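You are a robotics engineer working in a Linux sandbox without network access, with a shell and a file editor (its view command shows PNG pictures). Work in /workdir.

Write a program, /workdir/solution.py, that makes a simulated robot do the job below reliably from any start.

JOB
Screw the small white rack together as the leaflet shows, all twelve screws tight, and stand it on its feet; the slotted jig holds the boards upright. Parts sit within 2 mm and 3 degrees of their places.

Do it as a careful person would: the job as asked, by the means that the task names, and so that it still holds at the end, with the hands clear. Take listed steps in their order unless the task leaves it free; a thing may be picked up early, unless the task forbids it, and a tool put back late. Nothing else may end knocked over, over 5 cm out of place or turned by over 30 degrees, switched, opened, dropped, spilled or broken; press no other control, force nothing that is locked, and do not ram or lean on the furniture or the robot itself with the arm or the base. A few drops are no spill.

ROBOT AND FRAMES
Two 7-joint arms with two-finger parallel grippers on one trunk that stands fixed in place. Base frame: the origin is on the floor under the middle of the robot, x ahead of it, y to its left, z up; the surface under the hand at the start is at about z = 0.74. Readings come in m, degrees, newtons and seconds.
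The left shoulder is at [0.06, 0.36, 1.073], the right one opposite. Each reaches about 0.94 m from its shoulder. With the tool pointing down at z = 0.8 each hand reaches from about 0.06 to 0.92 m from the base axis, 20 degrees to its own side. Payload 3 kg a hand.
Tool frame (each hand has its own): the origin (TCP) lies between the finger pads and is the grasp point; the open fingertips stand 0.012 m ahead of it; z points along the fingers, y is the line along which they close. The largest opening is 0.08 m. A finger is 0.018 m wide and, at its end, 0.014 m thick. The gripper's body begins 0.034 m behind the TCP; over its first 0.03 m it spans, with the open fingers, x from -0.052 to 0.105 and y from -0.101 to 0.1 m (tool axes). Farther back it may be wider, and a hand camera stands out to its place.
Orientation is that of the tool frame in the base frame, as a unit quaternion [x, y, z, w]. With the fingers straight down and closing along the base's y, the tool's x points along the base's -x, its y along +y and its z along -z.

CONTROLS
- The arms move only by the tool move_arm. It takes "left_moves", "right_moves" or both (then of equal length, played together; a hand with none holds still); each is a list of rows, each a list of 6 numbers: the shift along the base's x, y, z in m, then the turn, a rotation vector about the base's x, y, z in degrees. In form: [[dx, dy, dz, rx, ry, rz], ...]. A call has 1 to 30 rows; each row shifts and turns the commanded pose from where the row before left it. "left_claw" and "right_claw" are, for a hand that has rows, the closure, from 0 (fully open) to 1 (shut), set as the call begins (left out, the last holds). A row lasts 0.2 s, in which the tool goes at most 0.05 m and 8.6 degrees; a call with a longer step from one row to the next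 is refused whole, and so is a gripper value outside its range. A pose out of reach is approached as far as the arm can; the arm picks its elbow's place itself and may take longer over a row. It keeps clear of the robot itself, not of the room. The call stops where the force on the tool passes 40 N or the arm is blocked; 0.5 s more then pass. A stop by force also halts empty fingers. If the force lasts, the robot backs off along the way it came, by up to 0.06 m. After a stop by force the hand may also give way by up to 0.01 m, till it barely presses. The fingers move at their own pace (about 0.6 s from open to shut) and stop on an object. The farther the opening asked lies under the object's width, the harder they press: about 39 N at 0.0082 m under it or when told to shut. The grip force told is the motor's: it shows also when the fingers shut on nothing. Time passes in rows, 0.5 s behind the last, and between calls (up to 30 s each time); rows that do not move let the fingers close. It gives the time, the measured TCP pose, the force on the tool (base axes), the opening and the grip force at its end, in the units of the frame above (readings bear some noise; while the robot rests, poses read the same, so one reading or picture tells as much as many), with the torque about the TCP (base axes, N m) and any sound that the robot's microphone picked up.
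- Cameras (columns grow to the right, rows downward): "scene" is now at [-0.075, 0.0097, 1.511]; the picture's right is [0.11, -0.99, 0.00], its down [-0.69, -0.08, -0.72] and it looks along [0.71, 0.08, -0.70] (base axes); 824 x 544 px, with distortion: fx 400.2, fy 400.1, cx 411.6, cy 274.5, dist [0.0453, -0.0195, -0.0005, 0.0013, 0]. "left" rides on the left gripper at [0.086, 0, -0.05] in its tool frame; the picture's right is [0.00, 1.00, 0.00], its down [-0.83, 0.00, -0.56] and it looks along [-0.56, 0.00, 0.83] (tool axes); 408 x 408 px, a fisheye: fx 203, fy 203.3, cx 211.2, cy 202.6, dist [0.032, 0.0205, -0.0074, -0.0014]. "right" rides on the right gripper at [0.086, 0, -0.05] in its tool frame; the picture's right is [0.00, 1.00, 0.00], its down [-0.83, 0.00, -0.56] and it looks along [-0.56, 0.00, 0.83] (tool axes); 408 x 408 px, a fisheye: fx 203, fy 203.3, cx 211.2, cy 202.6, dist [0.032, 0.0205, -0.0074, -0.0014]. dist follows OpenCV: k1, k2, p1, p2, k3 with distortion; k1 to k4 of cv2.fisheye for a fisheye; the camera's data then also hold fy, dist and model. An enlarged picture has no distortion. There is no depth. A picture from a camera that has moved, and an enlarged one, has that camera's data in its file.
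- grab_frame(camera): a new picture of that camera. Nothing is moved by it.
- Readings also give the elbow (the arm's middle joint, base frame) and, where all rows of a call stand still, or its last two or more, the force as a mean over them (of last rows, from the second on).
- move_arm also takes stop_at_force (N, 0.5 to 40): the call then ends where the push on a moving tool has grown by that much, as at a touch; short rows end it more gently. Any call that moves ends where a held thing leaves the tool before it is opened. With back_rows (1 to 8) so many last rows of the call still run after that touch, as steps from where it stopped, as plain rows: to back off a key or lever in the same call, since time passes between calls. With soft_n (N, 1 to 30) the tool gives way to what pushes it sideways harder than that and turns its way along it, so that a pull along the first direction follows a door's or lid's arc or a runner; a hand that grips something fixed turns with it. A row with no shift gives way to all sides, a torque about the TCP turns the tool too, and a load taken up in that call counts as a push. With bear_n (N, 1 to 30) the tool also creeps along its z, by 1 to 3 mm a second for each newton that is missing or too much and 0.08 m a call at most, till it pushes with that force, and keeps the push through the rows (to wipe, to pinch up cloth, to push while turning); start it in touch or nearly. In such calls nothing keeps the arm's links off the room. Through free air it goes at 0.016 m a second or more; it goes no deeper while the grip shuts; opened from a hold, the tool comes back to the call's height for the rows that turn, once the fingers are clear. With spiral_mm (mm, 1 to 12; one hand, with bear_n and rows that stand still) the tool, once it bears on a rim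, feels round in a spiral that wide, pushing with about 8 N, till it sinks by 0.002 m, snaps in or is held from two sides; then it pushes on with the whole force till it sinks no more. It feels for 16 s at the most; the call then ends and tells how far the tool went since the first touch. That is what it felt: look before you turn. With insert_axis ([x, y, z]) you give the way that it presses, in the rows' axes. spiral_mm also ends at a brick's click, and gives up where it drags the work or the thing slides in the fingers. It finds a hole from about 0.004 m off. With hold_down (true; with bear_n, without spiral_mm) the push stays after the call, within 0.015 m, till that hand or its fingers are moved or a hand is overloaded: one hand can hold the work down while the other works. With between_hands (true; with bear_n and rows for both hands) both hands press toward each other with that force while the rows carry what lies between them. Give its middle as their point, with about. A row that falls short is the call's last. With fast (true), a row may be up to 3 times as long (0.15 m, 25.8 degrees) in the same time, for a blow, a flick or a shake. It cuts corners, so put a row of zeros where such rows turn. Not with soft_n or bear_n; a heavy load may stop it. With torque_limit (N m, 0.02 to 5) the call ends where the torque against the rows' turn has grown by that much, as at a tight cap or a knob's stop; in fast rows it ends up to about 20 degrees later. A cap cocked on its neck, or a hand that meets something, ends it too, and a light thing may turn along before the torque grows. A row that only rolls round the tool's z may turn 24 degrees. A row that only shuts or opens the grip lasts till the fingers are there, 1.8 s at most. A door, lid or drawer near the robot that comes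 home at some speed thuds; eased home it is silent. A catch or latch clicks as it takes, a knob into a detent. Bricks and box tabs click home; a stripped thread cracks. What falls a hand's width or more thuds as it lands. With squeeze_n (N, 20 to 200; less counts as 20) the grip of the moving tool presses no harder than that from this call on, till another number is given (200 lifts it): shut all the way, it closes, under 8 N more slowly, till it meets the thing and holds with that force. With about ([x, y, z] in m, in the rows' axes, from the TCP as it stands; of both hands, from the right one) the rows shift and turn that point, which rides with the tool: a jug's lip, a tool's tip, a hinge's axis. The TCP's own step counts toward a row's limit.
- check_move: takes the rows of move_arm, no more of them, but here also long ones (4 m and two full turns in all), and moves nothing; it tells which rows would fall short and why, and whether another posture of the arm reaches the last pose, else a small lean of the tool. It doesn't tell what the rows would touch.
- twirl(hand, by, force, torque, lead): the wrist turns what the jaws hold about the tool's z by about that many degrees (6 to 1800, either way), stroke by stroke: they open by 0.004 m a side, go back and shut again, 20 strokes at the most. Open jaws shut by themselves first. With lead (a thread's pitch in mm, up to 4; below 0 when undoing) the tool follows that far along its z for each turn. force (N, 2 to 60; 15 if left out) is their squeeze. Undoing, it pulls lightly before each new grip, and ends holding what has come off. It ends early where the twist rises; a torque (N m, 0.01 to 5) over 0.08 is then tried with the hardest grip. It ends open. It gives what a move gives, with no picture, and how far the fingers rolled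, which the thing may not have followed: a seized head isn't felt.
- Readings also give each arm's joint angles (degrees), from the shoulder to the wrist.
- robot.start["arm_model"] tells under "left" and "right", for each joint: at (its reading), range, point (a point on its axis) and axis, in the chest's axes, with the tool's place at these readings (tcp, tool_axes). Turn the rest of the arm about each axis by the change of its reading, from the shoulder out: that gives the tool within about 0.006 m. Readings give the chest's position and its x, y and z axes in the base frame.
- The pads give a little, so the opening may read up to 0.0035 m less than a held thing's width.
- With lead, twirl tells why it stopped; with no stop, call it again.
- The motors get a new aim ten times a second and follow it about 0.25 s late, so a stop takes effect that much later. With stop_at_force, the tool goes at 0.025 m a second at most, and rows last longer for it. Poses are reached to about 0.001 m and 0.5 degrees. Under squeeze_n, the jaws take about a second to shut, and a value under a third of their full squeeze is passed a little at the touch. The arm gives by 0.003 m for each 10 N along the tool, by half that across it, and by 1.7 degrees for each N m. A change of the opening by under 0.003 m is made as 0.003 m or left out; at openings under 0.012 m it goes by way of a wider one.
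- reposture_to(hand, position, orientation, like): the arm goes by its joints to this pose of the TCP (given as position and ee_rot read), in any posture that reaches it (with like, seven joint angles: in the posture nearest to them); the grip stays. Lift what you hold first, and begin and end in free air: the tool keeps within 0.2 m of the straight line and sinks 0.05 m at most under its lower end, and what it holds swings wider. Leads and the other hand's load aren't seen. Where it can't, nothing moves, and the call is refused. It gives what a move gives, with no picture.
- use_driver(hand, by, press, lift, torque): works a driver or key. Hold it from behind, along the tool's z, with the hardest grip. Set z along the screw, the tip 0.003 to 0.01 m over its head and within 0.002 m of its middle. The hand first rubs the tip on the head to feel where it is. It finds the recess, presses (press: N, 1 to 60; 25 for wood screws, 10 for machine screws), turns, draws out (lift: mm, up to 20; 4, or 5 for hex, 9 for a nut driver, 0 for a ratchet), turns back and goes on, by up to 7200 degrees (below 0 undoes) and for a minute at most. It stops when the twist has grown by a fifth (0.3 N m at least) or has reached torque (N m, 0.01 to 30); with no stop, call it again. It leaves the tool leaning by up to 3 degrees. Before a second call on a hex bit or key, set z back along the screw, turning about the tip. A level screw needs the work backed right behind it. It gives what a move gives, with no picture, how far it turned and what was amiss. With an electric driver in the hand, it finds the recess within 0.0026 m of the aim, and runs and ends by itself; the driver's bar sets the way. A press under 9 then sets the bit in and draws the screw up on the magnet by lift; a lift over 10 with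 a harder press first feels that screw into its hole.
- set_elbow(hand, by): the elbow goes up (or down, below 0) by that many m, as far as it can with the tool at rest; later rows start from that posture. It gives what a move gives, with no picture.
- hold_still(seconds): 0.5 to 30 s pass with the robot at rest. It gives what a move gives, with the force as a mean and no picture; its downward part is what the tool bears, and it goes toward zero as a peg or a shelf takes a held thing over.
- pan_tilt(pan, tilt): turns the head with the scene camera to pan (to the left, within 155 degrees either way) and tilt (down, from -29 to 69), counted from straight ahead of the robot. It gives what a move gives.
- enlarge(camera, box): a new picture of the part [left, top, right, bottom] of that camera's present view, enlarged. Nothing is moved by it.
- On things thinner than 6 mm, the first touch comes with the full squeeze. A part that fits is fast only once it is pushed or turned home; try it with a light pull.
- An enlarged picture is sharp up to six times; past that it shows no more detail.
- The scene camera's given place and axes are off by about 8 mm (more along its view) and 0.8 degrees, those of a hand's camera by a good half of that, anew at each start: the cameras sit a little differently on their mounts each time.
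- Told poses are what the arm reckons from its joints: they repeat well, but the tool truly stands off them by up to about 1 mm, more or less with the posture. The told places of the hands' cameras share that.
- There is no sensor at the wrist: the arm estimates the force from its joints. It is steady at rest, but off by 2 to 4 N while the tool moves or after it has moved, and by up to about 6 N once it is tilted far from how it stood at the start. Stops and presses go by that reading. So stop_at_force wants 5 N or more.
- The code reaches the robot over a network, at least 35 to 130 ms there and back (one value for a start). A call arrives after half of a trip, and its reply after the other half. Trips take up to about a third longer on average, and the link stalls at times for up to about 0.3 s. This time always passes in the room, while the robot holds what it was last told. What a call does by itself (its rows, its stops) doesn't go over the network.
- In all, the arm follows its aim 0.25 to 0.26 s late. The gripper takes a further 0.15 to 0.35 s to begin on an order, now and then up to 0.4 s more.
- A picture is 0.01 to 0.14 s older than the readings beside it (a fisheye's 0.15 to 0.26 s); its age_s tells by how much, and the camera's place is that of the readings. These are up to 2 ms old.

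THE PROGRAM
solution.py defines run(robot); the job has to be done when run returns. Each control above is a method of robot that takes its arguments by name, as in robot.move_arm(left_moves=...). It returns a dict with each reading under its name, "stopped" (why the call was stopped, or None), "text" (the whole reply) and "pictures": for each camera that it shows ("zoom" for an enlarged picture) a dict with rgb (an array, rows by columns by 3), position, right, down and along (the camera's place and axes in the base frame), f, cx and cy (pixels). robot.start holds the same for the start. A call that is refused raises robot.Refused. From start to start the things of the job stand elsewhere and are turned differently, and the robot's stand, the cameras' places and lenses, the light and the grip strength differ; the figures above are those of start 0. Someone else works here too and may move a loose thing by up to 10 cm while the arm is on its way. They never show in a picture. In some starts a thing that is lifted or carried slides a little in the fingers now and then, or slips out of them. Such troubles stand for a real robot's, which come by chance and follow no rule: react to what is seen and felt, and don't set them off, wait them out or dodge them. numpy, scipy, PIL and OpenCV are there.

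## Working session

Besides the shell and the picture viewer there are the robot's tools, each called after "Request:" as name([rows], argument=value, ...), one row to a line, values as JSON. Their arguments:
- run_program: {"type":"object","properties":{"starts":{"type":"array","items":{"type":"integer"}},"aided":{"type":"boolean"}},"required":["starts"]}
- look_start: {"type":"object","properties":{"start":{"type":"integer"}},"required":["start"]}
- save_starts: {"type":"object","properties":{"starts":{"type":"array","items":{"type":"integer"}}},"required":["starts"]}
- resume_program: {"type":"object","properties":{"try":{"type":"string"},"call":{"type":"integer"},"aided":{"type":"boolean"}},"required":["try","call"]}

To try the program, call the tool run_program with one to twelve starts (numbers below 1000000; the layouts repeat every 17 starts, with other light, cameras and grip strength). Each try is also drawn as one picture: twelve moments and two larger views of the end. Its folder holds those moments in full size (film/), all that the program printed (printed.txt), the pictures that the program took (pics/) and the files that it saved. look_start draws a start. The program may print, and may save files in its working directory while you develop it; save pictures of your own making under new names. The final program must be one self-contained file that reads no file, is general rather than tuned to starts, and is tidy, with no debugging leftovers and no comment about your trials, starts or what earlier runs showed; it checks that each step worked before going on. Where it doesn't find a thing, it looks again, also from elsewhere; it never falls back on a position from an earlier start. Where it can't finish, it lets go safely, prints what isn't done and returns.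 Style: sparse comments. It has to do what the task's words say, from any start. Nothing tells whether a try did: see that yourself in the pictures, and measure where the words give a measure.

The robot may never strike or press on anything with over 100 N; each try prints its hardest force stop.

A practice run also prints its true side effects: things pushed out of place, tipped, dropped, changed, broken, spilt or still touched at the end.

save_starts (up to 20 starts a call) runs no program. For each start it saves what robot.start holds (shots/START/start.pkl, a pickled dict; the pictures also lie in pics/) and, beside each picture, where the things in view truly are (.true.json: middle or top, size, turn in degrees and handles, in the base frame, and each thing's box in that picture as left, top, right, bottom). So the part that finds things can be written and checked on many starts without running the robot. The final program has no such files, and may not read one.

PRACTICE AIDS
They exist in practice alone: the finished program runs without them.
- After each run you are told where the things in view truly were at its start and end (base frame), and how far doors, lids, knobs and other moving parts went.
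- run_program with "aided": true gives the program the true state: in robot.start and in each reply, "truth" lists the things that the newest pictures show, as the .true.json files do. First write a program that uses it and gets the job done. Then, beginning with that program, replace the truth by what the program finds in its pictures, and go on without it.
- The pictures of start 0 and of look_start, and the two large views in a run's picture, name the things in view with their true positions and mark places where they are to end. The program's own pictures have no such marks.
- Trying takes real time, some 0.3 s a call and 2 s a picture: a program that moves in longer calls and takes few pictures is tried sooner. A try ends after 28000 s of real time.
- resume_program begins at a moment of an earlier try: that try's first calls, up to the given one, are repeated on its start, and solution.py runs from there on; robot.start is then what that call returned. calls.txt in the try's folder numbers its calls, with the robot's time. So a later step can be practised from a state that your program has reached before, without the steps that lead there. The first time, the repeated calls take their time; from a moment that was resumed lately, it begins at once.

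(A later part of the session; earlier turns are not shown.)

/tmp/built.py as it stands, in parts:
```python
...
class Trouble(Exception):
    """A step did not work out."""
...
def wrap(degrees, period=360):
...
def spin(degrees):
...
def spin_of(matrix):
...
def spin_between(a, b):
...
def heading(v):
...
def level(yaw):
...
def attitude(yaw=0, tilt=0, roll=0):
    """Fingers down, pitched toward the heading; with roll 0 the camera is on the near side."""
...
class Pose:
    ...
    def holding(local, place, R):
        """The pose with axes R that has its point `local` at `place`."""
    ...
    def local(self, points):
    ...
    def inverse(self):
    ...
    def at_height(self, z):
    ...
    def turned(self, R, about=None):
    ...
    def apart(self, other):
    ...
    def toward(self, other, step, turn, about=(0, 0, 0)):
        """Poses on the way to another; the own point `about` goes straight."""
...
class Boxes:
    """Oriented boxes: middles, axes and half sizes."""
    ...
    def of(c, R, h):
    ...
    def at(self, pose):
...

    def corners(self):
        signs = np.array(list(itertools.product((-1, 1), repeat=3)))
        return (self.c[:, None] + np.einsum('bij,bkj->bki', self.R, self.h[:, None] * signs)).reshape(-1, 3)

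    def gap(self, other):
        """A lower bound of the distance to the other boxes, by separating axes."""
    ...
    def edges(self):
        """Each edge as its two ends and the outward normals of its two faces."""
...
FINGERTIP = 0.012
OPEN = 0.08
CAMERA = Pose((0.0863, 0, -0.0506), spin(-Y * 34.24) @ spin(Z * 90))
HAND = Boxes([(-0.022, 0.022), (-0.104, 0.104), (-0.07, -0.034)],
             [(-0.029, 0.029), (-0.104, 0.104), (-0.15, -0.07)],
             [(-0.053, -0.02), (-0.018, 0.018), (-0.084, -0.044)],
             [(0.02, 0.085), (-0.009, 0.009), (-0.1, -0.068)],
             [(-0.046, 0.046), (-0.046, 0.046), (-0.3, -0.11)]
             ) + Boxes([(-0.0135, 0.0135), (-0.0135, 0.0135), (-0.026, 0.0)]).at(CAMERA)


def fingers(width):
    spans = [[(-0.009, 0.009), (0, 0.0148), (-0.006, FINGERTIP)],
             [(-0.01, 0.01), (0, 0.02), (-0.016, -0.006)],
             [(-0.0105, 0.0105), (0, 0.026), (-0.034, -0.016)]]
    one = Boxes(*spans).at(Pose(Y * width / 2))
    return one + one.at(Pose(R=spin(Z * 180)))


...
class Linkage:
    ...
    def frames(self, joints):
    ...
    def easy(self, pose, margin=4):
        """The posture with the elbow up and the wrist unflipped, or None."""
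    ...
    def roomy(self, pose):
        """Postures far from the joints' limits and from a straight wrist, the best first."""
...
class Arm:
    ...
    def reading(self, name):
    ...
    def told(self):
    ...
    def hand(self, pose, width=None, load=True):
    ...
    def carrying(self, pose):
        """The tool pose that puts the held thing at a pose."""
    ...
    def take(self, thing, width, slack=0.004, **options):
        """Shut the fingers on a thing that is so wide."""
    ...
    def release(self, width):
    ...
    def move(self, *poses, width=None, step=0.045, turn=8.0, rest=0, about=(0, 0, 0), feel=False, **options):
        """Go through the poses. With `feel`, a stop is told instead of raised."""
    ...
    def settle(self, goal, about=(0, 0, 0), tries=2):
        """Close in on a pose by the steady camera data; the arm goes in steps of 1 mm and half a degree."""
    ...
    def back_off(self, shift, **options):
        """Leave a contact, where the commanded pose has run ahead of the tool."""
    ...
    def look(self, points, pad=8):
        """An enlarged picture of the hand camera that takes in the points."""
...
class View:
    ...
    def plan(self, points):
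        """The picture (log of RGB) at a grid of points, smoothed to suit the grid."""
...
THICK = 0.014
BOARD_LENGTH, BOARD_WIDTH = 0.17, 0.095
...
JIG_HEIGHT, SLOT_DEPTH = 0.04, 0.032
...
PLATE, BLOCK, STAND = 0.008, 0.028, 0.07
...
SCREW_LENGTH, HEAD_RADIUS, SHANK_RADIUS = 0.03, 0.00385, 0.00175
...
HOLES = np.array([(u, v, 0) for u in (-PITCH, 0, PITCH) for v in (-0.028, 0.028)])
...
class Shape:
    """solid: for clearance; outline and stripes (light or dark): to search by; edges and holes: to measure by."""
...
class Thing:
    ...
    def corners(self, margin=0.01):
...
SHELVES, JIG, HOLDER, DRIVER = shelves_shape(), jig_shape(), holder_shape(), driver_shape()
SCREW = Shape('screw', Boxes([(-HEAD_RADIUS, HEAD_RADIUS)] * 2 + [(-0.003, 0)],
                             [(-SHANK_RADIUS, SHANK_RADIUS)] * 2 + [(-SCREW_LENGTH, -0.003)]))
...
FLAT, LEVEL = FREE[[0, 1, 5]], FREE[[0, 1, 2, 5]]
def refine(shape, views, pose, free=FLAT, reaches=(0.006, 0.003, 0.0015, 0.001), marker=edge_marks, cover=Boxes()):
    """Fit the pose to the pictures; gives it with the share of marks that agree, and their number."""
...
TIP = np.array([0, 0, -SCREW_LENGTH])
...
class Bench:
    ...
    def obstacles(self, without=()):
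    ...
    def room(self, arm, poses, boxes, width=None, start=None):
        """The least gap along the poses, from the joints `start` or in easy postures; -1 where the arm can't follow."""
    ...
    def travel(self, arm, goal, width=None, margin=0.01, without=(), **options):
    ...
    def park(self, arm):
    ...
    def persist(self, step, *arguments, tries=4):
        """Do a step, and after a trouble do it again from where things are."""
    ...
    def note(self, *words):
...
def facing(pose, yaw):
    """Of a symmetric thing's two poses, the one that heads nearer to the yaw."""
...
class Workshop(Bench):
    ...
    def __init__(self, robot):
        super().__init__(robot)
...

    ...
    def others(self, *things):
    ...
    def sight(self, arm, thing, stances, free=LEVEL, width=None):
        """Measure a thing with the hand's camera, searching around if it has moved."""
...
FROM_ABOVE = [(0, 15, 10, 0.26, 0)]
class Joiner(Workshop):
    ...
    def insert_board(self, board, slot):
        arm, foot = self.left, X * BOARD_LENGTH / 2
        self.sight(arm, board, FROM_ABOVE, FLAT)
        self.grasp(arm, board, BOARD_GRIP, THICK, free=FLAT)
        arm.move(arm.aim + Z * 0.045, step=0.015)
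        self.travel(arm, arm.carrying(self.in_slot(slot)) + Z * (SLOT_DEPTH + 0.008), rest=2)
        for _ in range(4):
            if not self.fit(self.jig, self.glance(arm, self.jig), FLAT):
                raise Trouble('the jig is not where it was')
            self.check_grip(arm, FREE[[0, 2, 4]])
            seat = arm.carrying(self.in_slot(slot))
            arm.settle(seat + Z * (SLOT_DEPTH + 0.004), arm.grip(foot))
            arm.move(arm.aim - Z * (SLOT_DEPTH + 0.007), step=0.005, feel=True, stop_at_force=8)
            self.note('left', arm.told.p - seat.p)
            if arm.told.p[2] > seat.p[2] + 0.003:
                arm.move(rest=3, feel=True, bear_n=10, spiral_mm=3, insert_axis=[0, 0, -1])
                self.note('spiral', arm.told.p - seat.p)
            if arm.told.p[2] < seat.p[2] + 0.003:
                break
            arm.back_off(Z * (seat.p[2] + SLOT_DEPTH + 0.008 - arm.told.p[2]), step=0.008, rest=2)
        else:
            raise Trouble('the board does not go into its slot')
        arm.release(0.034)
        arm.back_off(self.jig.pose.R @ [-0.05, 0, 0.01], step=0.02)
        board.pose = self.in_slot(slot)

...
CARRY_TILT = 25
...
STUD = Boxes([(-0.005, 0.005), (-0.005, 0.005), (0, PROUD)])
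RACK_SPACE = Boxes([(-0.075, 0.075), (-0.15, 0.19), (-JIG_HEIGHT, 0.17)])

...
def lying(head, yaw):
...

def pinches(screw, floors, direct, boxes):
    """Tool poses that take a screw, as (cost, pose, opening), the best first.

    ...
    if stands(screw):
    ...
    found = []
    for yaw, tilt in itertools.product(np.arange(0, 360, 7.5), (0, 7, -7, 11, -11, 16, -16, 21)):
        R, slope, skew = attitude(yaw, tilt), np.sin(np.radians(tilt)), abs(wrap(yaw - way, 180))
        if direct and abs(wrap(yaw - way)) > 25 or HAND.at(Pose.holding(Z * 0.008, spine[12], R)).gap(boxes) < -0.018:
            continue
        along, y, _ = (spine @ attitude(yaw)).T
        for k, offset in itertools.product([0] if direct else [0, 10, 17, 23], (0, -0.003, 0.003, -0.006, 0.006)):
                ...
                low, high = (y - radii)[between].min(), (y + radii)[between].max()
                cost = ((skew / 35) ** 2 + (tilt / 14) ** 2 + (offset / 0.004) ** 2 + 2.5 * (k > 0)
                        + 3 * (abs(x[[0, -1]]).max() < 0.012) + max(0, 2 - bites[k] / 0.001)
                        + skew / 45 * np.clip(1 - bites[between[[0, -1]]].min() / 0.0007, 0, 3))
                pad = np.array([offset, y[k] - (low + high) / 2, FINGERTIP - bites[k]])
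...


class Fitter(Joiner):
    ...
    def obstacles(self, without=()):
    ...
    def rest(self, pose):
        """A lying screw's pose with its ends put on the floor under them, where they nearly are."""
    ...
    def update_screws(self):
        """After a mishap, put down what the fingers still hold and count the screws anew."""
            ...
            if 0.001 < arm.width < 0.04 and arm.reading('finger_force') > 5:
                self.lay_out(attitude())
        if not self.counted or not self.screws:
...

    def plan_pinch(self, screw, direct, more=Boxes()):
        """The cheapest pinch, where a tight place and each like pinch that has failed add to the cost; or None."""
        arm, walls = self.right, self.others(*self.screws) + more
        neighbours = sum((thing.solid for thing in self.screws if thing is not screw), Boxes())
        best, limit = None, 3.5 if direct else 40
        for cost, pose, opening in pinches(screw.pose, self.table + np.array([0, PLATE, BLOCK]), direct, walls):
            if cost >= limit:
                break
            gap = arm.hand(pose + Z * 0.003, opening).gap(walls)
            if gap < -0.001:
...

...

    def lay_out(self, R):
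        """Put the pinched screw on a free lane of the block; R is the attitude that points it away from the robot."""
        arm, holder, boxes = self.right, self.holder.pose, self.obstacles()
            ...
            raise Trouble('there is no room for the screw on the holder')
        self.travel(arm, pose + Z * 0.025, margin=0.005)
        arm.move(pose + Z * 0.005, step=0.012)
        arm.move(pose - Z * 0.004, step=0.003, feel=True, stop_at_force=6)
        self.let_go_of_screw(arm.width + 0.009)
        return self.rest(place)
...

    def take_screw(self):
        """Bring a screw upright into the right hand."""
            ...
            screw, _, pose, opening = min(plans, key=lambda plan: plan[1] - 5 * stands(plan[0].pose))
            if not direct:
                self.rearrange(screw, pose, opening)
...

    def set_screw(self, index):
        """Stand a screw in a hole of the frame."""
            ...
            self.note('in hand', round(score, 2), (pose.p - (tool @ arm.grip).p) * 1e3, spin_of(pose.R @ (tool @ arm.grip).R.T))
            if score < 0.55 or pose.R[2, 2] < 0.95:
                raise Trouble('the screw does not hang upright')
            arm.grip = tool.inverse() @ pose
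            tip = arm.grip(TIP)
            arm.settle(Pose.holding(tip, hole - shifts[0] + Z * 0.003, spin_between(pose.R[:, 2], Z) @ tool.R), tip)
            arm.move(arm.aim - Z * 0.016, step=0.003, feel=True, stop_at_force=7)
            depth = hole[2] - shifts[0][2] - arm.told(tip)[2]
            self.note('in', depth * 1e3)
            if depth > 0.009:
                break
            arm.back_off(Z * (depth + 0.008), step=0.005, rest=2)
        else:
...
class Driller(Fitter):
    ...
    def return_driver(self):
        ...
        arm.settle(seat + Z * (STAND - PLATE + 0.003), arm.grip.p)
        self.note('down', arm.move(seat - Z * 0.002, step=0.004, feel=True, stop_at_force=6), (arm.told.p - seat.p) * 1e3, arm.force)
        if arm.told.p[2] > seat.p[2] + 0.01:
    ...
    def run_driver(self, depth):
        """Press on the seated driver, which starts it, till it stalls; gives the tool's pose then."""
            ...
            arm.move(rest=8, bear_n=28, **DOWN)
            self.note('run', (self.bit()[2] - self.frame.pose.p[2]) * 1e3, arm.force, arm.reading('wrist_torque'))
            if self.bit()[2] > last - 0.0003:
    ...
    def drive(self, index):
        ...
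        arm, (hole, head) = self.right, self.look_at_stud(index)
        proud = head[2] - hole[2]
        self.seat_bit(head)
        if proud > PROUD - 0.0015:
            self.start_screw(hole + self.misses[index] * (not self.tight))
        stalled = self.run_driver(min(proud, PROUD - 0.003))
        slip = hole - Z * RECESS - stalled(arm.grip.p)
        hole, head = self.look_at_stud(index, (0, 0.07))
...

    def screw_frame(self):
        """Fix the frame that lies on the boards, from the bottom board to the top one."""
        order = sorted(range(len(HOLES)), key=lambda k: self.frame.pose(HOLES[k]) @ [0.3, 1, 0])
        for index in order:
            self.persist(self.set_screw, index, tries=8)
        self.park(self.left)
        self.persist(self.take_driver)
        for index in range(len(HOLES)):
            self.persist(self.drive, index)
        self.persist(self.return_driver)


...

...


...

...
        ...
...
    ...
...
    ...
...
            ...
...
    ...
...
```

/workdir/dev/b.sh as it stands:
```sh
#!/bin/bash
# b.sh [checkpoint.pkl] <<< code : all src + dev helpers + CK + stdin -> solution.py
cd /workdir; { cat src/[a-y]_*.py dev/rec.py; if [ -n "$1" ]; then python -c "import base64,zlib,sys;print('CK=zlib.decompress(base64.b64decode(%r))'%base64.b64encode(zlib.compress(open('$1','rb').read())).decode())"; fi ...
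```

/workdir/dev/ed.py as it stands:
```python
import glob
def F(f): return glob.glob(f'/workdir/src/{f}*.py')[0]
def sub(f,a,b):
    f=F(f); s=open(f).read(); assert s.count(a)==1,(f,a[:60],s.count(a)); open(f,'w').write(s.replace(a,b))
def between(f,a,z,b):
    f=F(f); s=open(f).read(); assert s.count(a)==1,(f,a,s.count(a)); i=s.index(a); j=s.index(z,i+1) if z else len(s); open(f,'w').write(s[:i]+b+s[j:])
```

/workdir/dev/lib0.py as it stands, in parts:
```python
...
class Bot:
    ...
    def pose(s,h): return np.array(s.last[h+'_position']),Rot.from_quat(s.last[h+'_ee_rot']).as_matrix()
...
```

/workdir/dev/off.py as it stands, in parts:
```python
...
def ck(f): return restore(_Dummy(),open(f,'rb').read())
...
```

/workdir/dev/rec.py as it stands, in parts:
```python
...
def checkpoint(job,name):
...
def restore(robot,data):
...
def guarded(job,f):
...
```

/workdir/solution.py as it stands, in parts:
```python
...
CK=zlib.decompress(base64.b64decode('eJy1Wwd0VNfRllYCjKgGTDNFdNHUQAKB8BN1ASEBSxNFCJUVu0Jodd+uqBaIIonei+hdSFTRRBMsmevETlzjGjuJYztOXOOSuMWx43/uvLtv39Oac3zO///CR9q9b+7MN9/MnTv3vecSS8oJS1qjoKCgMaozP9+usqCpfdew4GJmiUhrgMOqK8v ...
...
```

```bash
cd /workdir && cat > src/k_rack.py <<'EOF'


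# ---------------------------------------------------------------- turning the rack

RACK_GRIP = Pose((0.026 - BOARD_WIDTH / 2, 0, -0.124), attitude(0, 90, 180))
UNDERSIDE = Pose((0, 0, -THICK - BOARD_LENGTH), spin(X * 180))
FOOT = 0.135


class Builder(Driller):
    """Turns the rack over and stands it up."""

    def take_rack(self, frames):
        """Grip the middle board by its near edge. The rack has the axes of its upper frame."""
        arm, top = self.left, self.frame
        self.park(self.right)
        self.sight(arm, top, FROM_ABOVE, FLAT, OPEN)
        self.shelves.pose = top.pose - Z * THICK
        boards = SHELVES.solid.at(Pose(-Z * THICK))
        solid = boards + top.shape.solid
        if len(frames) > 1:
            solid += frames[0].shape.solid.at(UNDERSIDE @ Pose(Z * THICK))
        rack = Thing(Shape('rack', solid, edges=boards.edges()), top.pose)

        def grip():
            return facing(rack.pose @ Pose(R=spin(Z * 90)), 0) @ RACK_GRIP

        self.travel(arm, grip() - X * 0.1, rest=2)
        view = arm.look(rack.pose(boards.corners()))
        cover = self.others(self.shelves, *frames) + arm.hand(view.tool)
        seen, share, count = refine(rack.shape, [view], rack.pose, cover=cover)
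        self.note('rack', share, count, (seen.p - rack.pose.p) * 1e3, seen.yaw - rack.pose.yaw)
        if share < 0.4 or seen.apart(rack.pose)[0] > 0.006:
            raise Trouble('the rack is not where it was')
        arm.move(grip() - X * 0.045, width=0.05)
        arm.move(grip(), step=0.005, stop_at_force=12)
        arm.take(rack, THICK, squeeze_n=200)
        self.things = [thing for thing in self.things if thing not in (self.shelves, *frames)] + [rack]

    def return_jig(self):
        """Push the jig home by the rack that stands in it, and lift the rack out."""
        arm, jig, home = self.left, self.jig, self.jig_home
        if not self.jig_free:
            in_hand = jig.pose.inverse() @ arm.aim
            for short in (0.005, 0.015, 0.025, 0.035):
                goal = Pose(home.p - X * short, jig.pose.R)
                way = arm.aim.toward(goal @ in_hand, 0.02, 8)
                if self.room(arm, way + [way[-1] + Z * 0.05], Boxes(), start=arm.joints) > 0:
                    break
            try:
                arm.move(way[-1], step=0.008)
            finally:
                jig.pose = arm.told @ in_hand.inverse()
            self.note('pushed', jig.pose.p - home.p, arm.force)
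            arm.move(arm.aim - X * 0.001, arm.aim + Z * (SLOT_DEPTH + 0.02), step=0.005)
            self.note('lifted', arm.force, arm.reading('wrist_torque'))
            self.jig_free = True

    def turn_rack(self, goal, way):
        """Roll the held rack about the fingers, the given way round, set it down at the goal and let go."""
        arm, rack = self.left, self.left.held
        tool = arm.carrying(goal)
        above = tool.at_height(self.table + 0.205)
        left = wrap(spin_of(tool.R @ arm.aim.R.T)[0] - 100 * way) + 100 * way
        arm.move(arm.aim + Z * 0.02, step=0.008)
        arm.move(above.turned(spin(-X * left)), step=0.015)
        self.note('above', arm.force, arm.reading('wrist_torque'))
        arm.move(above.turned(spin(-X * left / 2)), above, turn=5)
        self.note('turned', arm.force, arm.reading('wrist_torque'), arm.joints)
        arm.move(tool + Z * 0.012, step=0.012)
        self.note('down', arm.move(tool - Z * 0.002, step=0.002, feel=True, stop_at_force=16), (arm.told.p - tool.p) * 1e3, arm.force)
        if arm.told.p[2] > tool.p[2] + 0.008:
            arm.back_off(Z * 0.02, step=0.008)
            raise Trouble('the rack does not come down on the table')
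        arm.release(0.04)
        arm.back_off(-X * 0.1, step=0.015)
        rack.pose = goal

    def flip_rack(self):
        """Lay the rack on its first frame, with the boards' free ends up."""
        first, arm = self.frames[0], self.left
        if not arm.held:
            self.take_rack([first])
        rack = arm.held
        self.return_jig()
        x, y, _ = self.work_place.p
        self.turn_rack(Pose((x - 0.005, y + 0.02, self.table), spin(X * 180) @ spin(Z * 90)), 1)
        first.pose, self.shelves.pose = rack.pose, rack.pose @ UNDERSIDE
        self.things = [thing for thing in self.things if thing is not rack] + [first, self.shelves]

    def stand_rack(self):
        if not self.left.held:
            self.take_rack(self.frames)
        x, y, _ = self.work_place.p
        self.turn_rack(Pose((x + 0.005, y + 0.1, self.table + FOOT), spin(-X * 90) @ spin(-Z * 90)), -1)
EOF
python - <<'EOF'
exec(open('/workdir/dev/ed.py').read())
sub('f_',"self.loose, self.tight, self.jig_home = [], [], None","XX") if 0 else None
sub('g_',"self.loose, self.tight, self.jig_home = [], [], None","self.loose, self.tight, self.jig_home, self.jig_free = [], [], None, False")
EOF
python - <<'EOF'
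exec(open('/workdir/dev/off.py').read())
j=ck('/workdir/runs/040_start18/ck_sideA.pkl'); arm=j.left
g=facing(j.frame.pose@Pose(R=spin(Z*90)),0)@RACK_GRIP; q=arm.links.roomy(g)[0]
print(g.p,q,j.jig_home.p,j.jig.pose.p,j.work_place.p,j.table_front)
for t in j.things: print(t.shape.name,round(j.room(arm,[g],t.solid,0.05,q),4),end='; ')
T=j.obstacles(j.things)
for d in (0,0.05,0.1,0.16): print(d,j.room(arm,[g+X*d],T,0.014,q))
goal=Pose((0.6,0.02,.74), spin(X * 180) @ spin(Z * 90)); print(goal.R.round(),(goal@UNDERSIDE).p,(goal@UNDERSIDE).yaw)
print((spin(-X * 90) @ spin(-Z * 90)).round())
EOF
dev/b.sh runs/040_start18/ck_sideA.pkl <<'EOF'
def run(robot):
    j=restore(robot,CK); j.__class__=Builder; j.jig_free=False
    def go():
        j.robot.tag='flip'
        j.persist(j.flip_rack,tries=2)
        checkpoint(j,'flipped')
        j.robot.tag='frameB'
        j.persist(j.lay_frame,j.frames[1],tries=1)
        checkpoint(j,'frameB')
    guarded(j,go)
EOF
```

```text
[0.5996 0.0008 0.8079] [  36.0022   46.2634   10.0053  117.267  -135.2082   83.0131  -17.    ] [0.786  0.0149 0.7799] [0.6201 0.001  0.7799] [ 0.6165 -0.0005  0.7799] 0.5314513676229677
first frame 0.0115; second frame 0.1038; jig 0.0044; holder 0.1027; driver 0.1992; hand driver 0.2317; insert 0.0796; boards 0.008; backdrop 0.299; screw 0.1398; screw 0.204; screw 0.138; screw 0.1928; screw 0.0799; 0 0.014999999999999944
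0.05 0.014999999999999951
0.1 0.014999999999999944
0.16 0.014999999999999944
[[ 0. -1.  0.]
 [-1. -0. -0.]
 [ 0.  0. -1.]] [0.6   0.02  0.924] -89.99999999999999
[[ 0.  1.  0.]
 [-0.  0.  1.]
 [ 1. -0.  0.]]
```

Request:
resume_program(try="040_start18", call=673)

```text
start 18: the program ran to its end; ended at 1048 s after 54 calls; force stops 0; side effects: none; picture: runs/041_start18/film.png
truly, at the start (base frame, m): small ladder frame middle [0.645, 0.0, 0.747], turned -90.0 degrees; small shelf board middle [0.75, 0.464, 0.795], turned -4.0 degrees; small shelf board middle [0.746, 0.415, 0.795], turned -4.0 degrees; small shelf board middle [0.743, 0.365, 0.795], turned -4.0 degrees; small ladder frame middle [0.735, 0.258, 0.765], turned -4.0 degrees; black screw middle [0.646, -0.18, 0.743], turned 124.0 degrees; slotted jig middle [0.787, 0.015, 0.76], turned -91.0 degrees; shelf board insert middle [0.741, 0.34, 0.755], turned -94.0 degrees; screw holder middle [0.73, -0.3, 0.775], turned -90.0 degrees; cross screwdriver middle [0.824, -0.345, 0.843], turned -90.0 degrees; electric cross screwdriver middle [0.822, -0.256, 0.901], turned -90.0 degrees; way bar (green end pushed in: it drives in; red: o middle [0.817, -0.256, 0.85], slid to 0.005 (shut -0.005, open 0.005); electric cross screwdriver shaft middle [0.823, -0.255, 0.797], turned to -0.1 degrees (shut 0.0, open 360.0)
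truly, at the end (base frame, m): 
truly, parts that move: way bar (green end pushed in: it drives in; red: o slides from -5 (shut) to 5 (open) mm: 5 at the start, 5 to 5 on the way, 5 at the end; electric cross screwdriver shaft turns from 0 (shut) to 360 (open) degrees: -0.1 at the start, -16167.3 to -0.1 on the way, -16167.3 at the end
CK flipped call 692 t 1014.7
CK frameB call 727 t 1047.9
```

```bash
cd /workdir; cat runs/041_start18/notes.txt
```

```text
 973.7 #676 holes first frame 12 1.0 [0.6201 0.0006 0.9319] [ 0.    0.   91.72]
 979.1 #679 rack 0.6941896024464832 227 [ 0.6993 -0.2881  0.    ] 0.03663226322582602
 989.7 #683 pushed [-0.0069 -0.0016 -0.0002] [-6.5 -2.1  2.2]
 992.7 #684 lifted [-0.1 -1.2 -5.9] [0.13, 0.25, 0.37]
 997.0 #686 above [ 0.2 -0.9 -7.1] [0.15, 0.06, 0.31]
1006.1 #688 turned [ 1.  -0.9 -4.7] [0.24, 0.05, 0.29] [  55.    23.6  -11.3  129.2 -130.8   67.8 -197.1]
1010.1 #690 down None [ 0.8485 -0.3354 -1.254 ] [-0.6  0.9  3.9]
1023.1 #696 edges boards True 138 0.59 [0.6127 0.0201 0.9239] [ -0.    -0.   -90.11]
1023.1 #696 holes boards 11 0.92 [0.6128 0.0202 0.9239] [ -0.    -0.   -90.19]
1023.1 #699 edges boards True 183 0.69 [0.6128 0.0203 0.9239] [ -0.    -0.   -90.15]
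1023.1 #699 holes boards 14 1.0 [0.613  0.0204 0.9239] [ -0.    -0.   -90.16]
1023.1 #699 holes at [ 0.5297 -0.1074  0.6431 -0.4819  0.2109  0.1998 -0.0424 -0.1749 -0.268  -0.0411 -0.5634 -0.2514]
1025.3 #703 aim (np.float64(0.8333333333333334), 10) [-0.5814  0.4765  0.    ] 0.14866021279644315
1028.2 #705 holes second frame 12 1.0 [0.7139 0.2596 0.7714] [-0.23  0.2  -4.15]
1031.8 #709 holes second frame 12 1.0 [0.7132 0.2601 0.7719] [ 0.08 -0.03 -4.12]
1040.7 #717 holes second frame 10 1.0 [0.6127 0.0209 0.9579] [ -0.06  -0.   -89.61]
1047.9 #724 holes second frame 12 1.0 [0.6122 0.0207 0.9379] [ -0.   -0.  -90.1]
1047.9 #727 holes second frame 14 1.0 [0.6124 0.0208 0.9379] [ -0.    -0.   -90.12]
1047.9 #727 holes at [ 0.1568 -0.0238  0.249  -0.1893 -0.0648  0.0406 -0.1032 -0.0536 -0.0025  0.0085 -0.0962 -0.0921]
1047.9 #727 misses [ 0.5965 -0.8061  0.3873 -0.8704  0.7617 -0.7095  0.4817 -0.5375  0.4764 -0.1675  0.3671 -0.0091]
```

View /workdir/runs/041_start18/film.png

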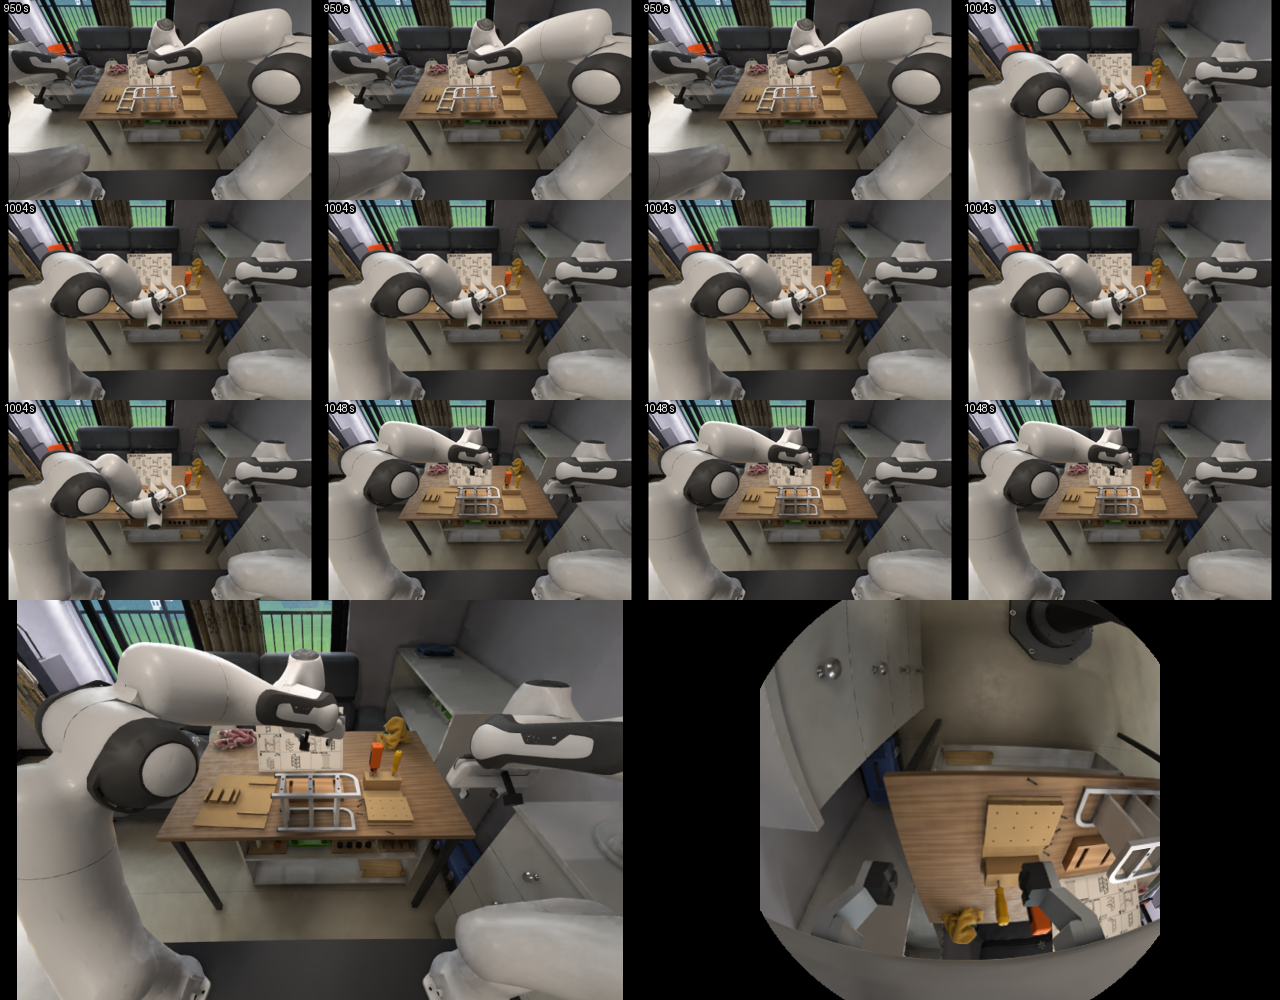

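```bash
cd /workdir && python - <<'EOF'
exec(open('/workdir/dev/ed.py').read())
# pinch candidates: yaws relative to the screw, small skew for direct pinches, pruned by a cost limit
sub('i_',"def pinches(screw, floors, direct, boxes):","def pinches(screw, floors, direct, boxes, limit):")
sub('i_','''    for yaw, tilt in itertools.product(np.arange(0, 360, 7.5), (0, 7, -7, 11, -11, 16, -16, 21)):
        R, slope, skew = attitude(yaw, tilt), np.sin(np.radians(tilt)), abs(wrap(yaw - way, 180))
        if direct and abs(wrap(yaw - way)) > 25 or HAND.at(Pose.holding(Z * 0.008, spine[12], R)).gap(boxes) < -0.018:
            continue
''','''    for yaw, tilt in itertools.product(way + (np.arange(-12, 13, 6) if direct else np.arange(0, 360, 7.5)),
                                       (0, 7, -7, 11, -11, 16, -16, 21)):
        R, slope, skew = attitude(yaw, tilt), np.sin(np.radians(tilt)), abs(wrap(yaw - way, 180))
        slant = (skew / (12 if direct else 35)) ** 2 + (tilt / 14) ** 2
        if slant > limit or HAND.at(Pose.holding(Z * 0.008, spine[12], R)).gap(boxes) < -0.018:
            continue
''')
sub('i_','''                cost = ((skew / 35) ** 2 + (tilt / 14) ** 2 + (offset / 0.004) ** 2 + 2.5 * (k > 0)
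                        + 3 * (abs(x[[0, -1]]).max() < 0.012) + max(0, 2 - bites[k] / 0.001)
                        + skew''','''                cost = (slant + (offset / 0.004) ** 2 + 2.5 * (k > 0)
                        + 3 * (abs(x[[0, -1]]).max() < 0.012) + max(0, 2 - bites[k] / 0.001)
                        + skew''')
sub('i_','''    def plan_pinch(self, screw, direct, more=Boxes()):''','''    def plan_pinch(self, screw, direct, more=Boxes(), limit=40):''')
sub('i_',"best, limit = None, 3.5 if direct else 40","best, limit = None, min(limit, 3.5) if direct else limit")
sub('i_',"direct, walls):","direct, walls, limit):")
sub('i_',"arm, walls = self.right, self.others(*self.screws) + more","arm, walls = self.right, self.others(*self.screws) + more\n        close = walls.near(screw.pose.p, 0.2)")
sub('i_',"direct, walls, limit):\n            if cost","direct, close, limit):\n            if cost")
sub('i_',"gap = arm.hand(pose + Z * 0.003, opening).gap(walls)","gap = fingers(opening).at(pose + Z * 0.003).gap(close)\n            if gap >= -0.001:\n                gap = min(gap, HAND.at(pose + Z * 0.003).gap(close))")
sub('a_','''    def corners(self):
        signs''','''    def near(self, point, distance):
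        outside = np.maximum(abs(np.einsum('bki,bk->bi', self.R, point - self.c)) - self.h, 0)
        keep = np.linalg.norm(outside, axis=1) < distance
        return Boxes.of(self.c[keep], self.R[keep], self.h[keep])

    def corners(self):
        signs''')
sub('b_','''def fingers(width):
    spans = [[(-0.009, 0.009), (0, 0.0148), (-0.006, FINGERTIP)],
             [(-0.01, 0.01), (0, 0.02), (-0.016, -0.006)],
             [(-0.0105, 0.0105), (0, 0.026), (-0.034, -0.016)]]
    one = Boxes(*spans).at(Pose(Y * width / 2))
    return one + one.at(Pose(R=spin(Z * 180)))
''','''FINGER = Boxes([(-0.009, 0.009), (0, 0.0148), (-0.006, FINGERTIP)],
               [(-0.01, 0.01), (0, 0.02), (-0.016, -0.006)],
               [(-0.0105, 0.0105), (0, 0.026), (-0.034, -0.016)])


def fingers(width):
    middles = FINGER.c + Y * width / 2
    return Boxes.of(middles, FINGER.R, FINGER.h) + Boxes.of(middles * [1, -1, 1], FINGER.R, FINGER.h)
''')
sub('b_',"at(CAMERA)\n\n\nFINGER","at(CAMERA)\nFINGER")
between('i_','    def take_screw(self):','            if not direct:','''    def easiest(self):
        """The screw that is best to take next, whether it can be pinched directly, and how."""
        for direct, limit in ((True, 3.5), (False, 5), (False, 10), (False, 40)):
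            best = None
            for screw in sorted(self.screws, key=lambda screw: -screw.pose.p[2]):
                if limit > 0.5 and (plan := self.plan_pinch(screw, direct, limit=limit)):
                    best, limit = (screw, direct, *plan[1:]), plan[0]
            if best:
                return best
        self.counted = False
        raise Trouble('no screw is within reach')

    def take_screw(self):
        """Bring a screw upright into the right hand."""
        for _ in range(4):
            self.update_screws()
            screw, direct, pose, opening = self.easiest()
''')
# gentle unloading
sub('i_',"self.lay_out(attitude())","self.lay_out(attitude(0, -25), 0.016)")
sub('i_','''    def lay_out(self, R):
        """Put the pinched screw on a free lane of the block; R is the attitude that points it away from the robot."""''','''    def lay_out(self, R, drop=0.0):
        """Put the pinched screw on a free lane of the block; R is the attitude that points it away from the robot."""''')
sub('i_','''        arm.move(pose + Z * 0.005, step=0.012)
        arm.move(pose - Z * 0.004, step=0.003, feel=True, stop_at_force=6)
''','''        arm.move(pose + Z * max(drop, 0.005), step=0.012)
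        if not drop:
            arm.move(pose - Z * 0.004, step=0.003, feel=True, stop_at_force=6)
''')
sub('i_',"self.travel(arm, pose + Z * 0.025, margin=0.005)\n        arm.move(pose + Z * max","self.travel(arm, pose + Z * (0.025 + drop), margin=0.005)\n        arm.move(pose + Z * max")
sub('i_',"RACK_SPACE = Boxes([(-0.075, 0.075), (-0.15, 0.19),","RACK_SPACE = Boxes([(-0.075, 0.075), (-0.16, 0.19),")
# insertion with as much straightening as there is room for
sub('i_','''            if score < 0.55 or pose.R[2, 2] < 0.95:
                raise Trouble('the screw does not hang upright')
            arm.grip = tool.inverse() @ pose
            tip = arm.grip(TIP)
            arm.settle(Pose.holding(tip, hole - shifts[0] + Z * 0.003, spin_between(pose.R[:, 2], Z) @ tool.R), tip)
            arm.move(arm.aim - Z * 0.016, step=0.003, feel=True, stop_at_force=7)
            depth = hole[2] - shifts[0][2] - arm.told(tip)[2]
            self.note('in', depth * 1e3)
            if depth > 0.009:
                break
''','''            if score < 0.55:
                raise Trouble('the screw is not in the fingers')
            arm.grip = tool.inverse() @ pose
            tip = arm.grip(TIP)
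            R, deepest = self.straighten(tool.R, hole)
            arm.settle(Pose.holding(tip, hole - shifts[0] + Z * 0.003, R), tip)
            arm.move(arm.aim - R @ arm.grip.R[:, 2] * 0.0 - Z * (0.003 + deepest), step=0.003, feel=True, stop_at_force=7)
            depth = hole[2] - shifts[0][2] - arm.told(tip)[2]
            self.note('in', depth * 1e3, deepest)
            if depth > 0.65 * deepest:
                break
''')
sub('i_',"arm.aim - R @ arm.grip.R[:, 2] * 0.0 - Z","arm.aim - Z")
sub('i_','''    def set_screw(self, index):''','''    def straighten(self, R, hole):
        """The attitude that holds the screw as upright as there is room for, and how deep it can then go."""
        arm, boxes = self.right, self.obstacles()
        lean = spin_of(spin_between(R @ arm.grip.R[:, 2], Z))
        for left, depth in ((0, 0.013), (0, 0.01), (4, 0.009), (8, 0.008)):
            turned = spin(lean * max(0, 1 - left / (np.linalg.norm(lean) + 1e-9))) @ R
            pose = Pose.holding(arm.grip(TIP), hole - Z * depth, turned)
            if arm.hand(pose, 0.016, False).gap(boxes) > 0.001 and arm.links.easy(pose, 1) is not None:
                return turned, depth
        raise Trouble('the screw does not hang upright')

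    def set_screw(self, index):''')
# empty holes and the outer loop
sub('j_','''        proud = head[2] - hole[2]
''','''        proud = head[2] - hole[2]
        if proud < 0.005 and index not in self.begun:
            self.loose.remove(index)
            self.used, self.counted = self.used - 1, False
            return
''')
sub('j_',"        stalled = self.run_driver(","        self.begun.add(index)\n        stalled = self.run_driver(")
between('j_','    def screw_frame(self):',None,'''    def screw_frame(self):
        """Fix the frame that lies on the boards, from the bottom board to the top one."""
        self.begun = set()
        for _ in range(4):
            for index in sorted(range(len(HOLES)), key=lambda k: self.frame.pose(HOLES[k]) @ [0.3, 1, 0]):
                if index not in self.loose + self.tight:
                    self.persist(self.set_screw, index, tries=8)
            self.park(self.left)
            self.persist(self.take_driver)
            for index in sorted(self.loose):
                self.persist(self.drive, index)
                if index not in self.tight:
                    break
            self.persist(self.return_driver)
            if len(self.tight) == len(HOLES):
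                return
        raise Trouble('screws keep falling out of their holes')
''')
sub('j_',"step=0.004, feel=True, stop_at_force=6), (arm.told.p - seat.p)","step=0.004, feel=True, stop_at_force=8), (arm.told.p - seat.p)")
EOF
python - <<'EOF'
exec(open('/workdir/dev/off.py').read())
import cProfile,pstats
for f in ('runs/034_start20/ck_gathered.pkl','runs/037_start18/ck_frame.pkl','runs/041_start18/ck_frameB.pkl'):
    j=ck('/workdir/'+f); print(f,len(j.screws))
    if not j.screws: continue
    for k in range(len(j.screws)):
        t=time.time()
        try: s,d,p,o=j.easiest()
        except Trouble as e: print(e,round(time.time()-t,1)); break
        print('  ',j.holder.pose.local(s.pose.p),d,round(time.time()-t,1)); j.things.remove(s)
EOF
```

```text
runs/034_start20/ck_gathered.pkl 12
   [-0.0367 -0.0008  0.0334] True 0.0
   [-0.0305 -0.0423  0.0334] True 0.0
   [-0.1151 -0.1282  0.0054] True 0.1
   [-0.0603 -0.1202  0.0054] True 0.2
   [ 0.0413 -0.1098  0.0054] True 0.1
   [-0.0082 -0.1301  0.0054] True 0.1
   [ 0.0005 -0.0525  0.0134] False 1.8
   [0.0489 0.0252 0.0134] False 3.0
   [0.0267 0.0929 0.01  ] False 2.2
   [0.0437 0.0154 0.0134] False 2.7
   [0.0082 0.0574 0.0134] False 2.0
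no screw is within reach 0.2
runs/037_start18/ck_frame.pkl 0
runs/041_start18/ck_frameB.pkl 5
no screw is within reach 13.3
```

```bash
cd /workdir && python - <<'EOF'
exec(open('/workdir/dev/off.py').read())
j=ck('/workdir/runs/041_start18/ck_frameB.pkl')
all_=list(j.things)
print([t.shape.name for t in all_])
for s in j.screws:
    print(s.pose.p,round(heading(-s.pose.R[:,2])))
for names in (['first frame','second frame','boards'],['second frame'],['jig'],['driver','hand driver'],['backdrop']):
    j.things=[t for t in all_ if t.shape.name not in names]
    print(names,[(lambda p:p and round(p[0],1))(j.plan_pinch(s,False)) for s in j.screws],[(lambda p:p and round(p[0],1))(j.plan_pinch(s,True)) for s in j.screws])
EOF
```

```text
['second frame', 'jig', 'holder', 'driver', 'hand driver', 'insert', 'backdrop', 'screw', 'screw', 'screw', 'screw', 'screw', 'first frame', 'boards']
[ 0.7289 -0.2145  0.7518] 101
[ 0.7936 -0.1822  0.7438] -128
[ 0.6849 -0.1793  0.7438] -44
[ 0.7422 -0.1907  0.7438] -31
[ 0.6392 -0.1926  0.7438] 67
['first frame', 'second frame', 'boards'] [np.float64(10.5), np.float64(0.7), np.float64(0.0), np.float64(10.0), np.float64(0.4)] [None, None, np.float64(0.0), None, np.float64(1.1)]
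['second frame'] [np.float64(12.6), None, np.float64(2.3), None, np.float64(0.4)] [None, None, np.float64(3.1), None, np.float64(1.6)]
['jig'] [None, None, None, None, None] [None, None, None, None, None]
['driver', 'hand driver'] [None, None, None, None, None] [None, None, None, None, None]
['backdrop'] [None, None, None, None, None] [None, None, None, None, None]
```

```bash
cd /workdir && cat > /tmp/t1.py <<'EOF'
exec(open('/workdir/dev/off.py').read())
import copy
for xA,yc in ((.645,.1),(.645,0),(.645,-.05),(.695,.1),(.695,0),(.745,0)):
    j=ck('/workdir/runs/041_start18/ck_frameB.pkl'); d=np.array([xA-.645,yc,0])
    j.things=[t for t in j.things if t.shape is not SCREW]
    for t in j.things: t.pose=t.pose+d
    j.holder.pose=j.holder.pose+X*0.007; j.table_front+=d[0]
    print(xA,yc)
    for y in (0.07,0.045,0.02,0,-0.045):
        row=[]
        for x in (-0.036,-0.079,-0.122):
            s=Thing(SCREW,j.rest(lying(j.holder.pose([x,y,BLOCK+HEAD_RADIUS]),0)))
            p=j.plan_pinch(s,True); row.append(None if p is None else (round(float(p[0]),1),round(j.room(j.right,[p[1]],j.frame.solid),3)))
        print('   ',y,row)
    # gap of the arm to the frame on the pivot path
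    for x,y,turn in ((-0.1375, 0, 0), (-0.1375, -0.045, 0)):
        edge,yaw=j.holder.pose([x,y,BLOCK]),turn
        path=[Pose.holding(Z*0.008, edge - level(yaw) * back + Z * up, attitude(yaw, tilt)) for back, up, tilt in ((0.032, 0.008, -33), (0.002, 0.021, -33),(0.002, 0.021, 0), (0.002, 0.021, CARRY_TILT))]
        print('   pivot',y,[round(j.room(j.right,[p],j.frame.solid+j.shelves.solid+j.frames[0].solid+j.driver.solid+j.hand_driver.solid),3) for p in path])
EOF
python /tmp/t1.py; grep -n "side = sorted" -B3 -A5 src/b_arm.py
```

```text
0.645 0.1
    0.07 [None, None, None]
    0.045 [(0.4, np.float64(-0.001)), None, None]
    0.02 [(0.0, np.float64(0.02)), (0.0, np.float64(0.019)), (0.0, np.float64(0.019))]
    0 [(0.0, np.float64(0.036)), (0.0, np.float64(0.036)), (0.0, np.float64(0.036))]
    -0.045 [(0.0, np.float64(0.067)), (0.0, np.float64(0.068)), (0.0, np.float64(0.068))]
   pivot 0 [np.float64(0.029), np.float64(0.027), np.float64(0.039), np.float64(0.039)]
   pivot -0.045 [np.float64(0.046), np.float64(0.028), np.float64(0.069), np.float64(0.064)]
0.645 0
    0.07 [None, None, None]
    0.045 [None, None, None]
    0.02 [(0.0, np.float64(0.007)), (0.0, np.float64(0.008)), (0.0, np.float64(0.01))]
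    0 [(0.0, np.float64(0.026)), (0.0, np.float64(0.025)), (0.0, np.float64(0.026))]
    -0.045 [(2.0, np.float64(0.064)), (0.0, np.float64(0.064)), (0.0, np.float64(0.063))]
   pivot 0 [np.float64(0.022), np.float64(0.022), np.float64(0.031), np.float64(0.039)]
   pivot -0.045 [np.float64(0.046), np.float64(0.028), np.float64(0.063), np.float64(0.063)]
0.645 -0.05
    0.07 [None, None, None]
    0.045 [None, None, None]
    0.02 [(2.0, np.float64(0.002)), (0.0, np.float64(0.002)), (0.0, np.float64(0.004))]
    0 [(2.0, np.float64(0.02)), (0.0, np.float64(0.02)), (0.0, np.float64(0.019))]
    -0.045 [(0.0, np.float64(0.056)), (0.0, np.float64(0.058)), (0.0, np.float64(0.06))]
   pivot 0 [np.float64(0.019), np.float64(0.019), np.float64(0.025), np.float64(0.039)]
   pivot -0.045 [np.float64(0.046), np.float64(0.028), np.float64(0.06), np.float64(0.07)]
0.695 0.1
    0.07 [None, None, None]
    0.045 [None, None, None]
    0.02 [(0.0, np.float64(0.018)), (0.0, np.float64(0.019)), (0.0, np.float64(0.019))]
    0 [(0.0, np.float64(0.035)), (0.0, np.float64(0.035)), (0.0, np.float64(0.035))]
    -0.045 [(0.0, np.float64(0.067)), (0.0, np.float64(0.067)), (0.0, np.float64(0.067))]
   pivot 0 [np.float64(0.028), np.float64(0.027), np.float64(0.039), np.float64(0.039)]
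   pivot -0.045 [np.float64(0.046), np.float64(0.028), np.float64(0.068), np.float64(0.07)]
0.695 0
    0.07 [None, None, None]
    0.045 [None, None, None]
    0.02 [(0.0, np.float64(0.007)), (0.0, np.float64(0.007)), (0.0, np.float64(0.011))]
    0 [(0.0, np.float64(0.025)), (0.0, np.float64(0.025)), (0.0, np.float64(0.025))]
    -0.045 [(0.2, np.float64(0.064)), (2.0, np.float64(0.064)), (0.0, np.float64(0.063))]
   pivot 0 [np.float64(0.021), np.float64(0.021), np.float64(0.033), np.float64(0.039)]
   pivot -0.045 [np.float64(0.046), np.float64(0.028), np.float64(0.063), np.float64(0.063)]
0.745 0
    0.07 [None, None, None]
    0.045 [None, None, None]
    0.02 [(0.0, np.float64(0.006)), (0.0, np.float64(0.007)), (0.0, np.float64(0.011))]
    0 [(0.0, np.float64(0.024)), (0.0, np.float64(0.024)), (0.0, np.float64(0.025))]
    -0.045 [(0.0, np.float64(0.064)), (0.8, np.float64(0.064)), (2.0, np.float64(0.063))]
   pivot 0 [np.float64(0.021), np.float64(0.02), np.float64(0.034), np.float64(0.039)]
   pivot -0.045 [np.float64(0.046), np.float64(0.028), np.float64(0.063), np.float64(0.064)]
57-
58-    def boxes(self, joints):
59-        fore, tube, last, _ = self.frames(joints)
60:        side = sorted(self.sign * np.array([-0.06, 0.125]))
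61-        return (Boxes([(-0.06, 0.15), (-0.08, 0.08), (-0.45, -0.22)]).at(fore)
62-                + Boxes([(-0.058, 0.058), side, (-0.24, 0.055)]).at(tube)
63-                + Boxes([(-0.09, 0.05), (-0.05, 0.05), (-0.05, 0.055)]).at(last))
64-
65-    def postures(self, pose, margin=4):
```

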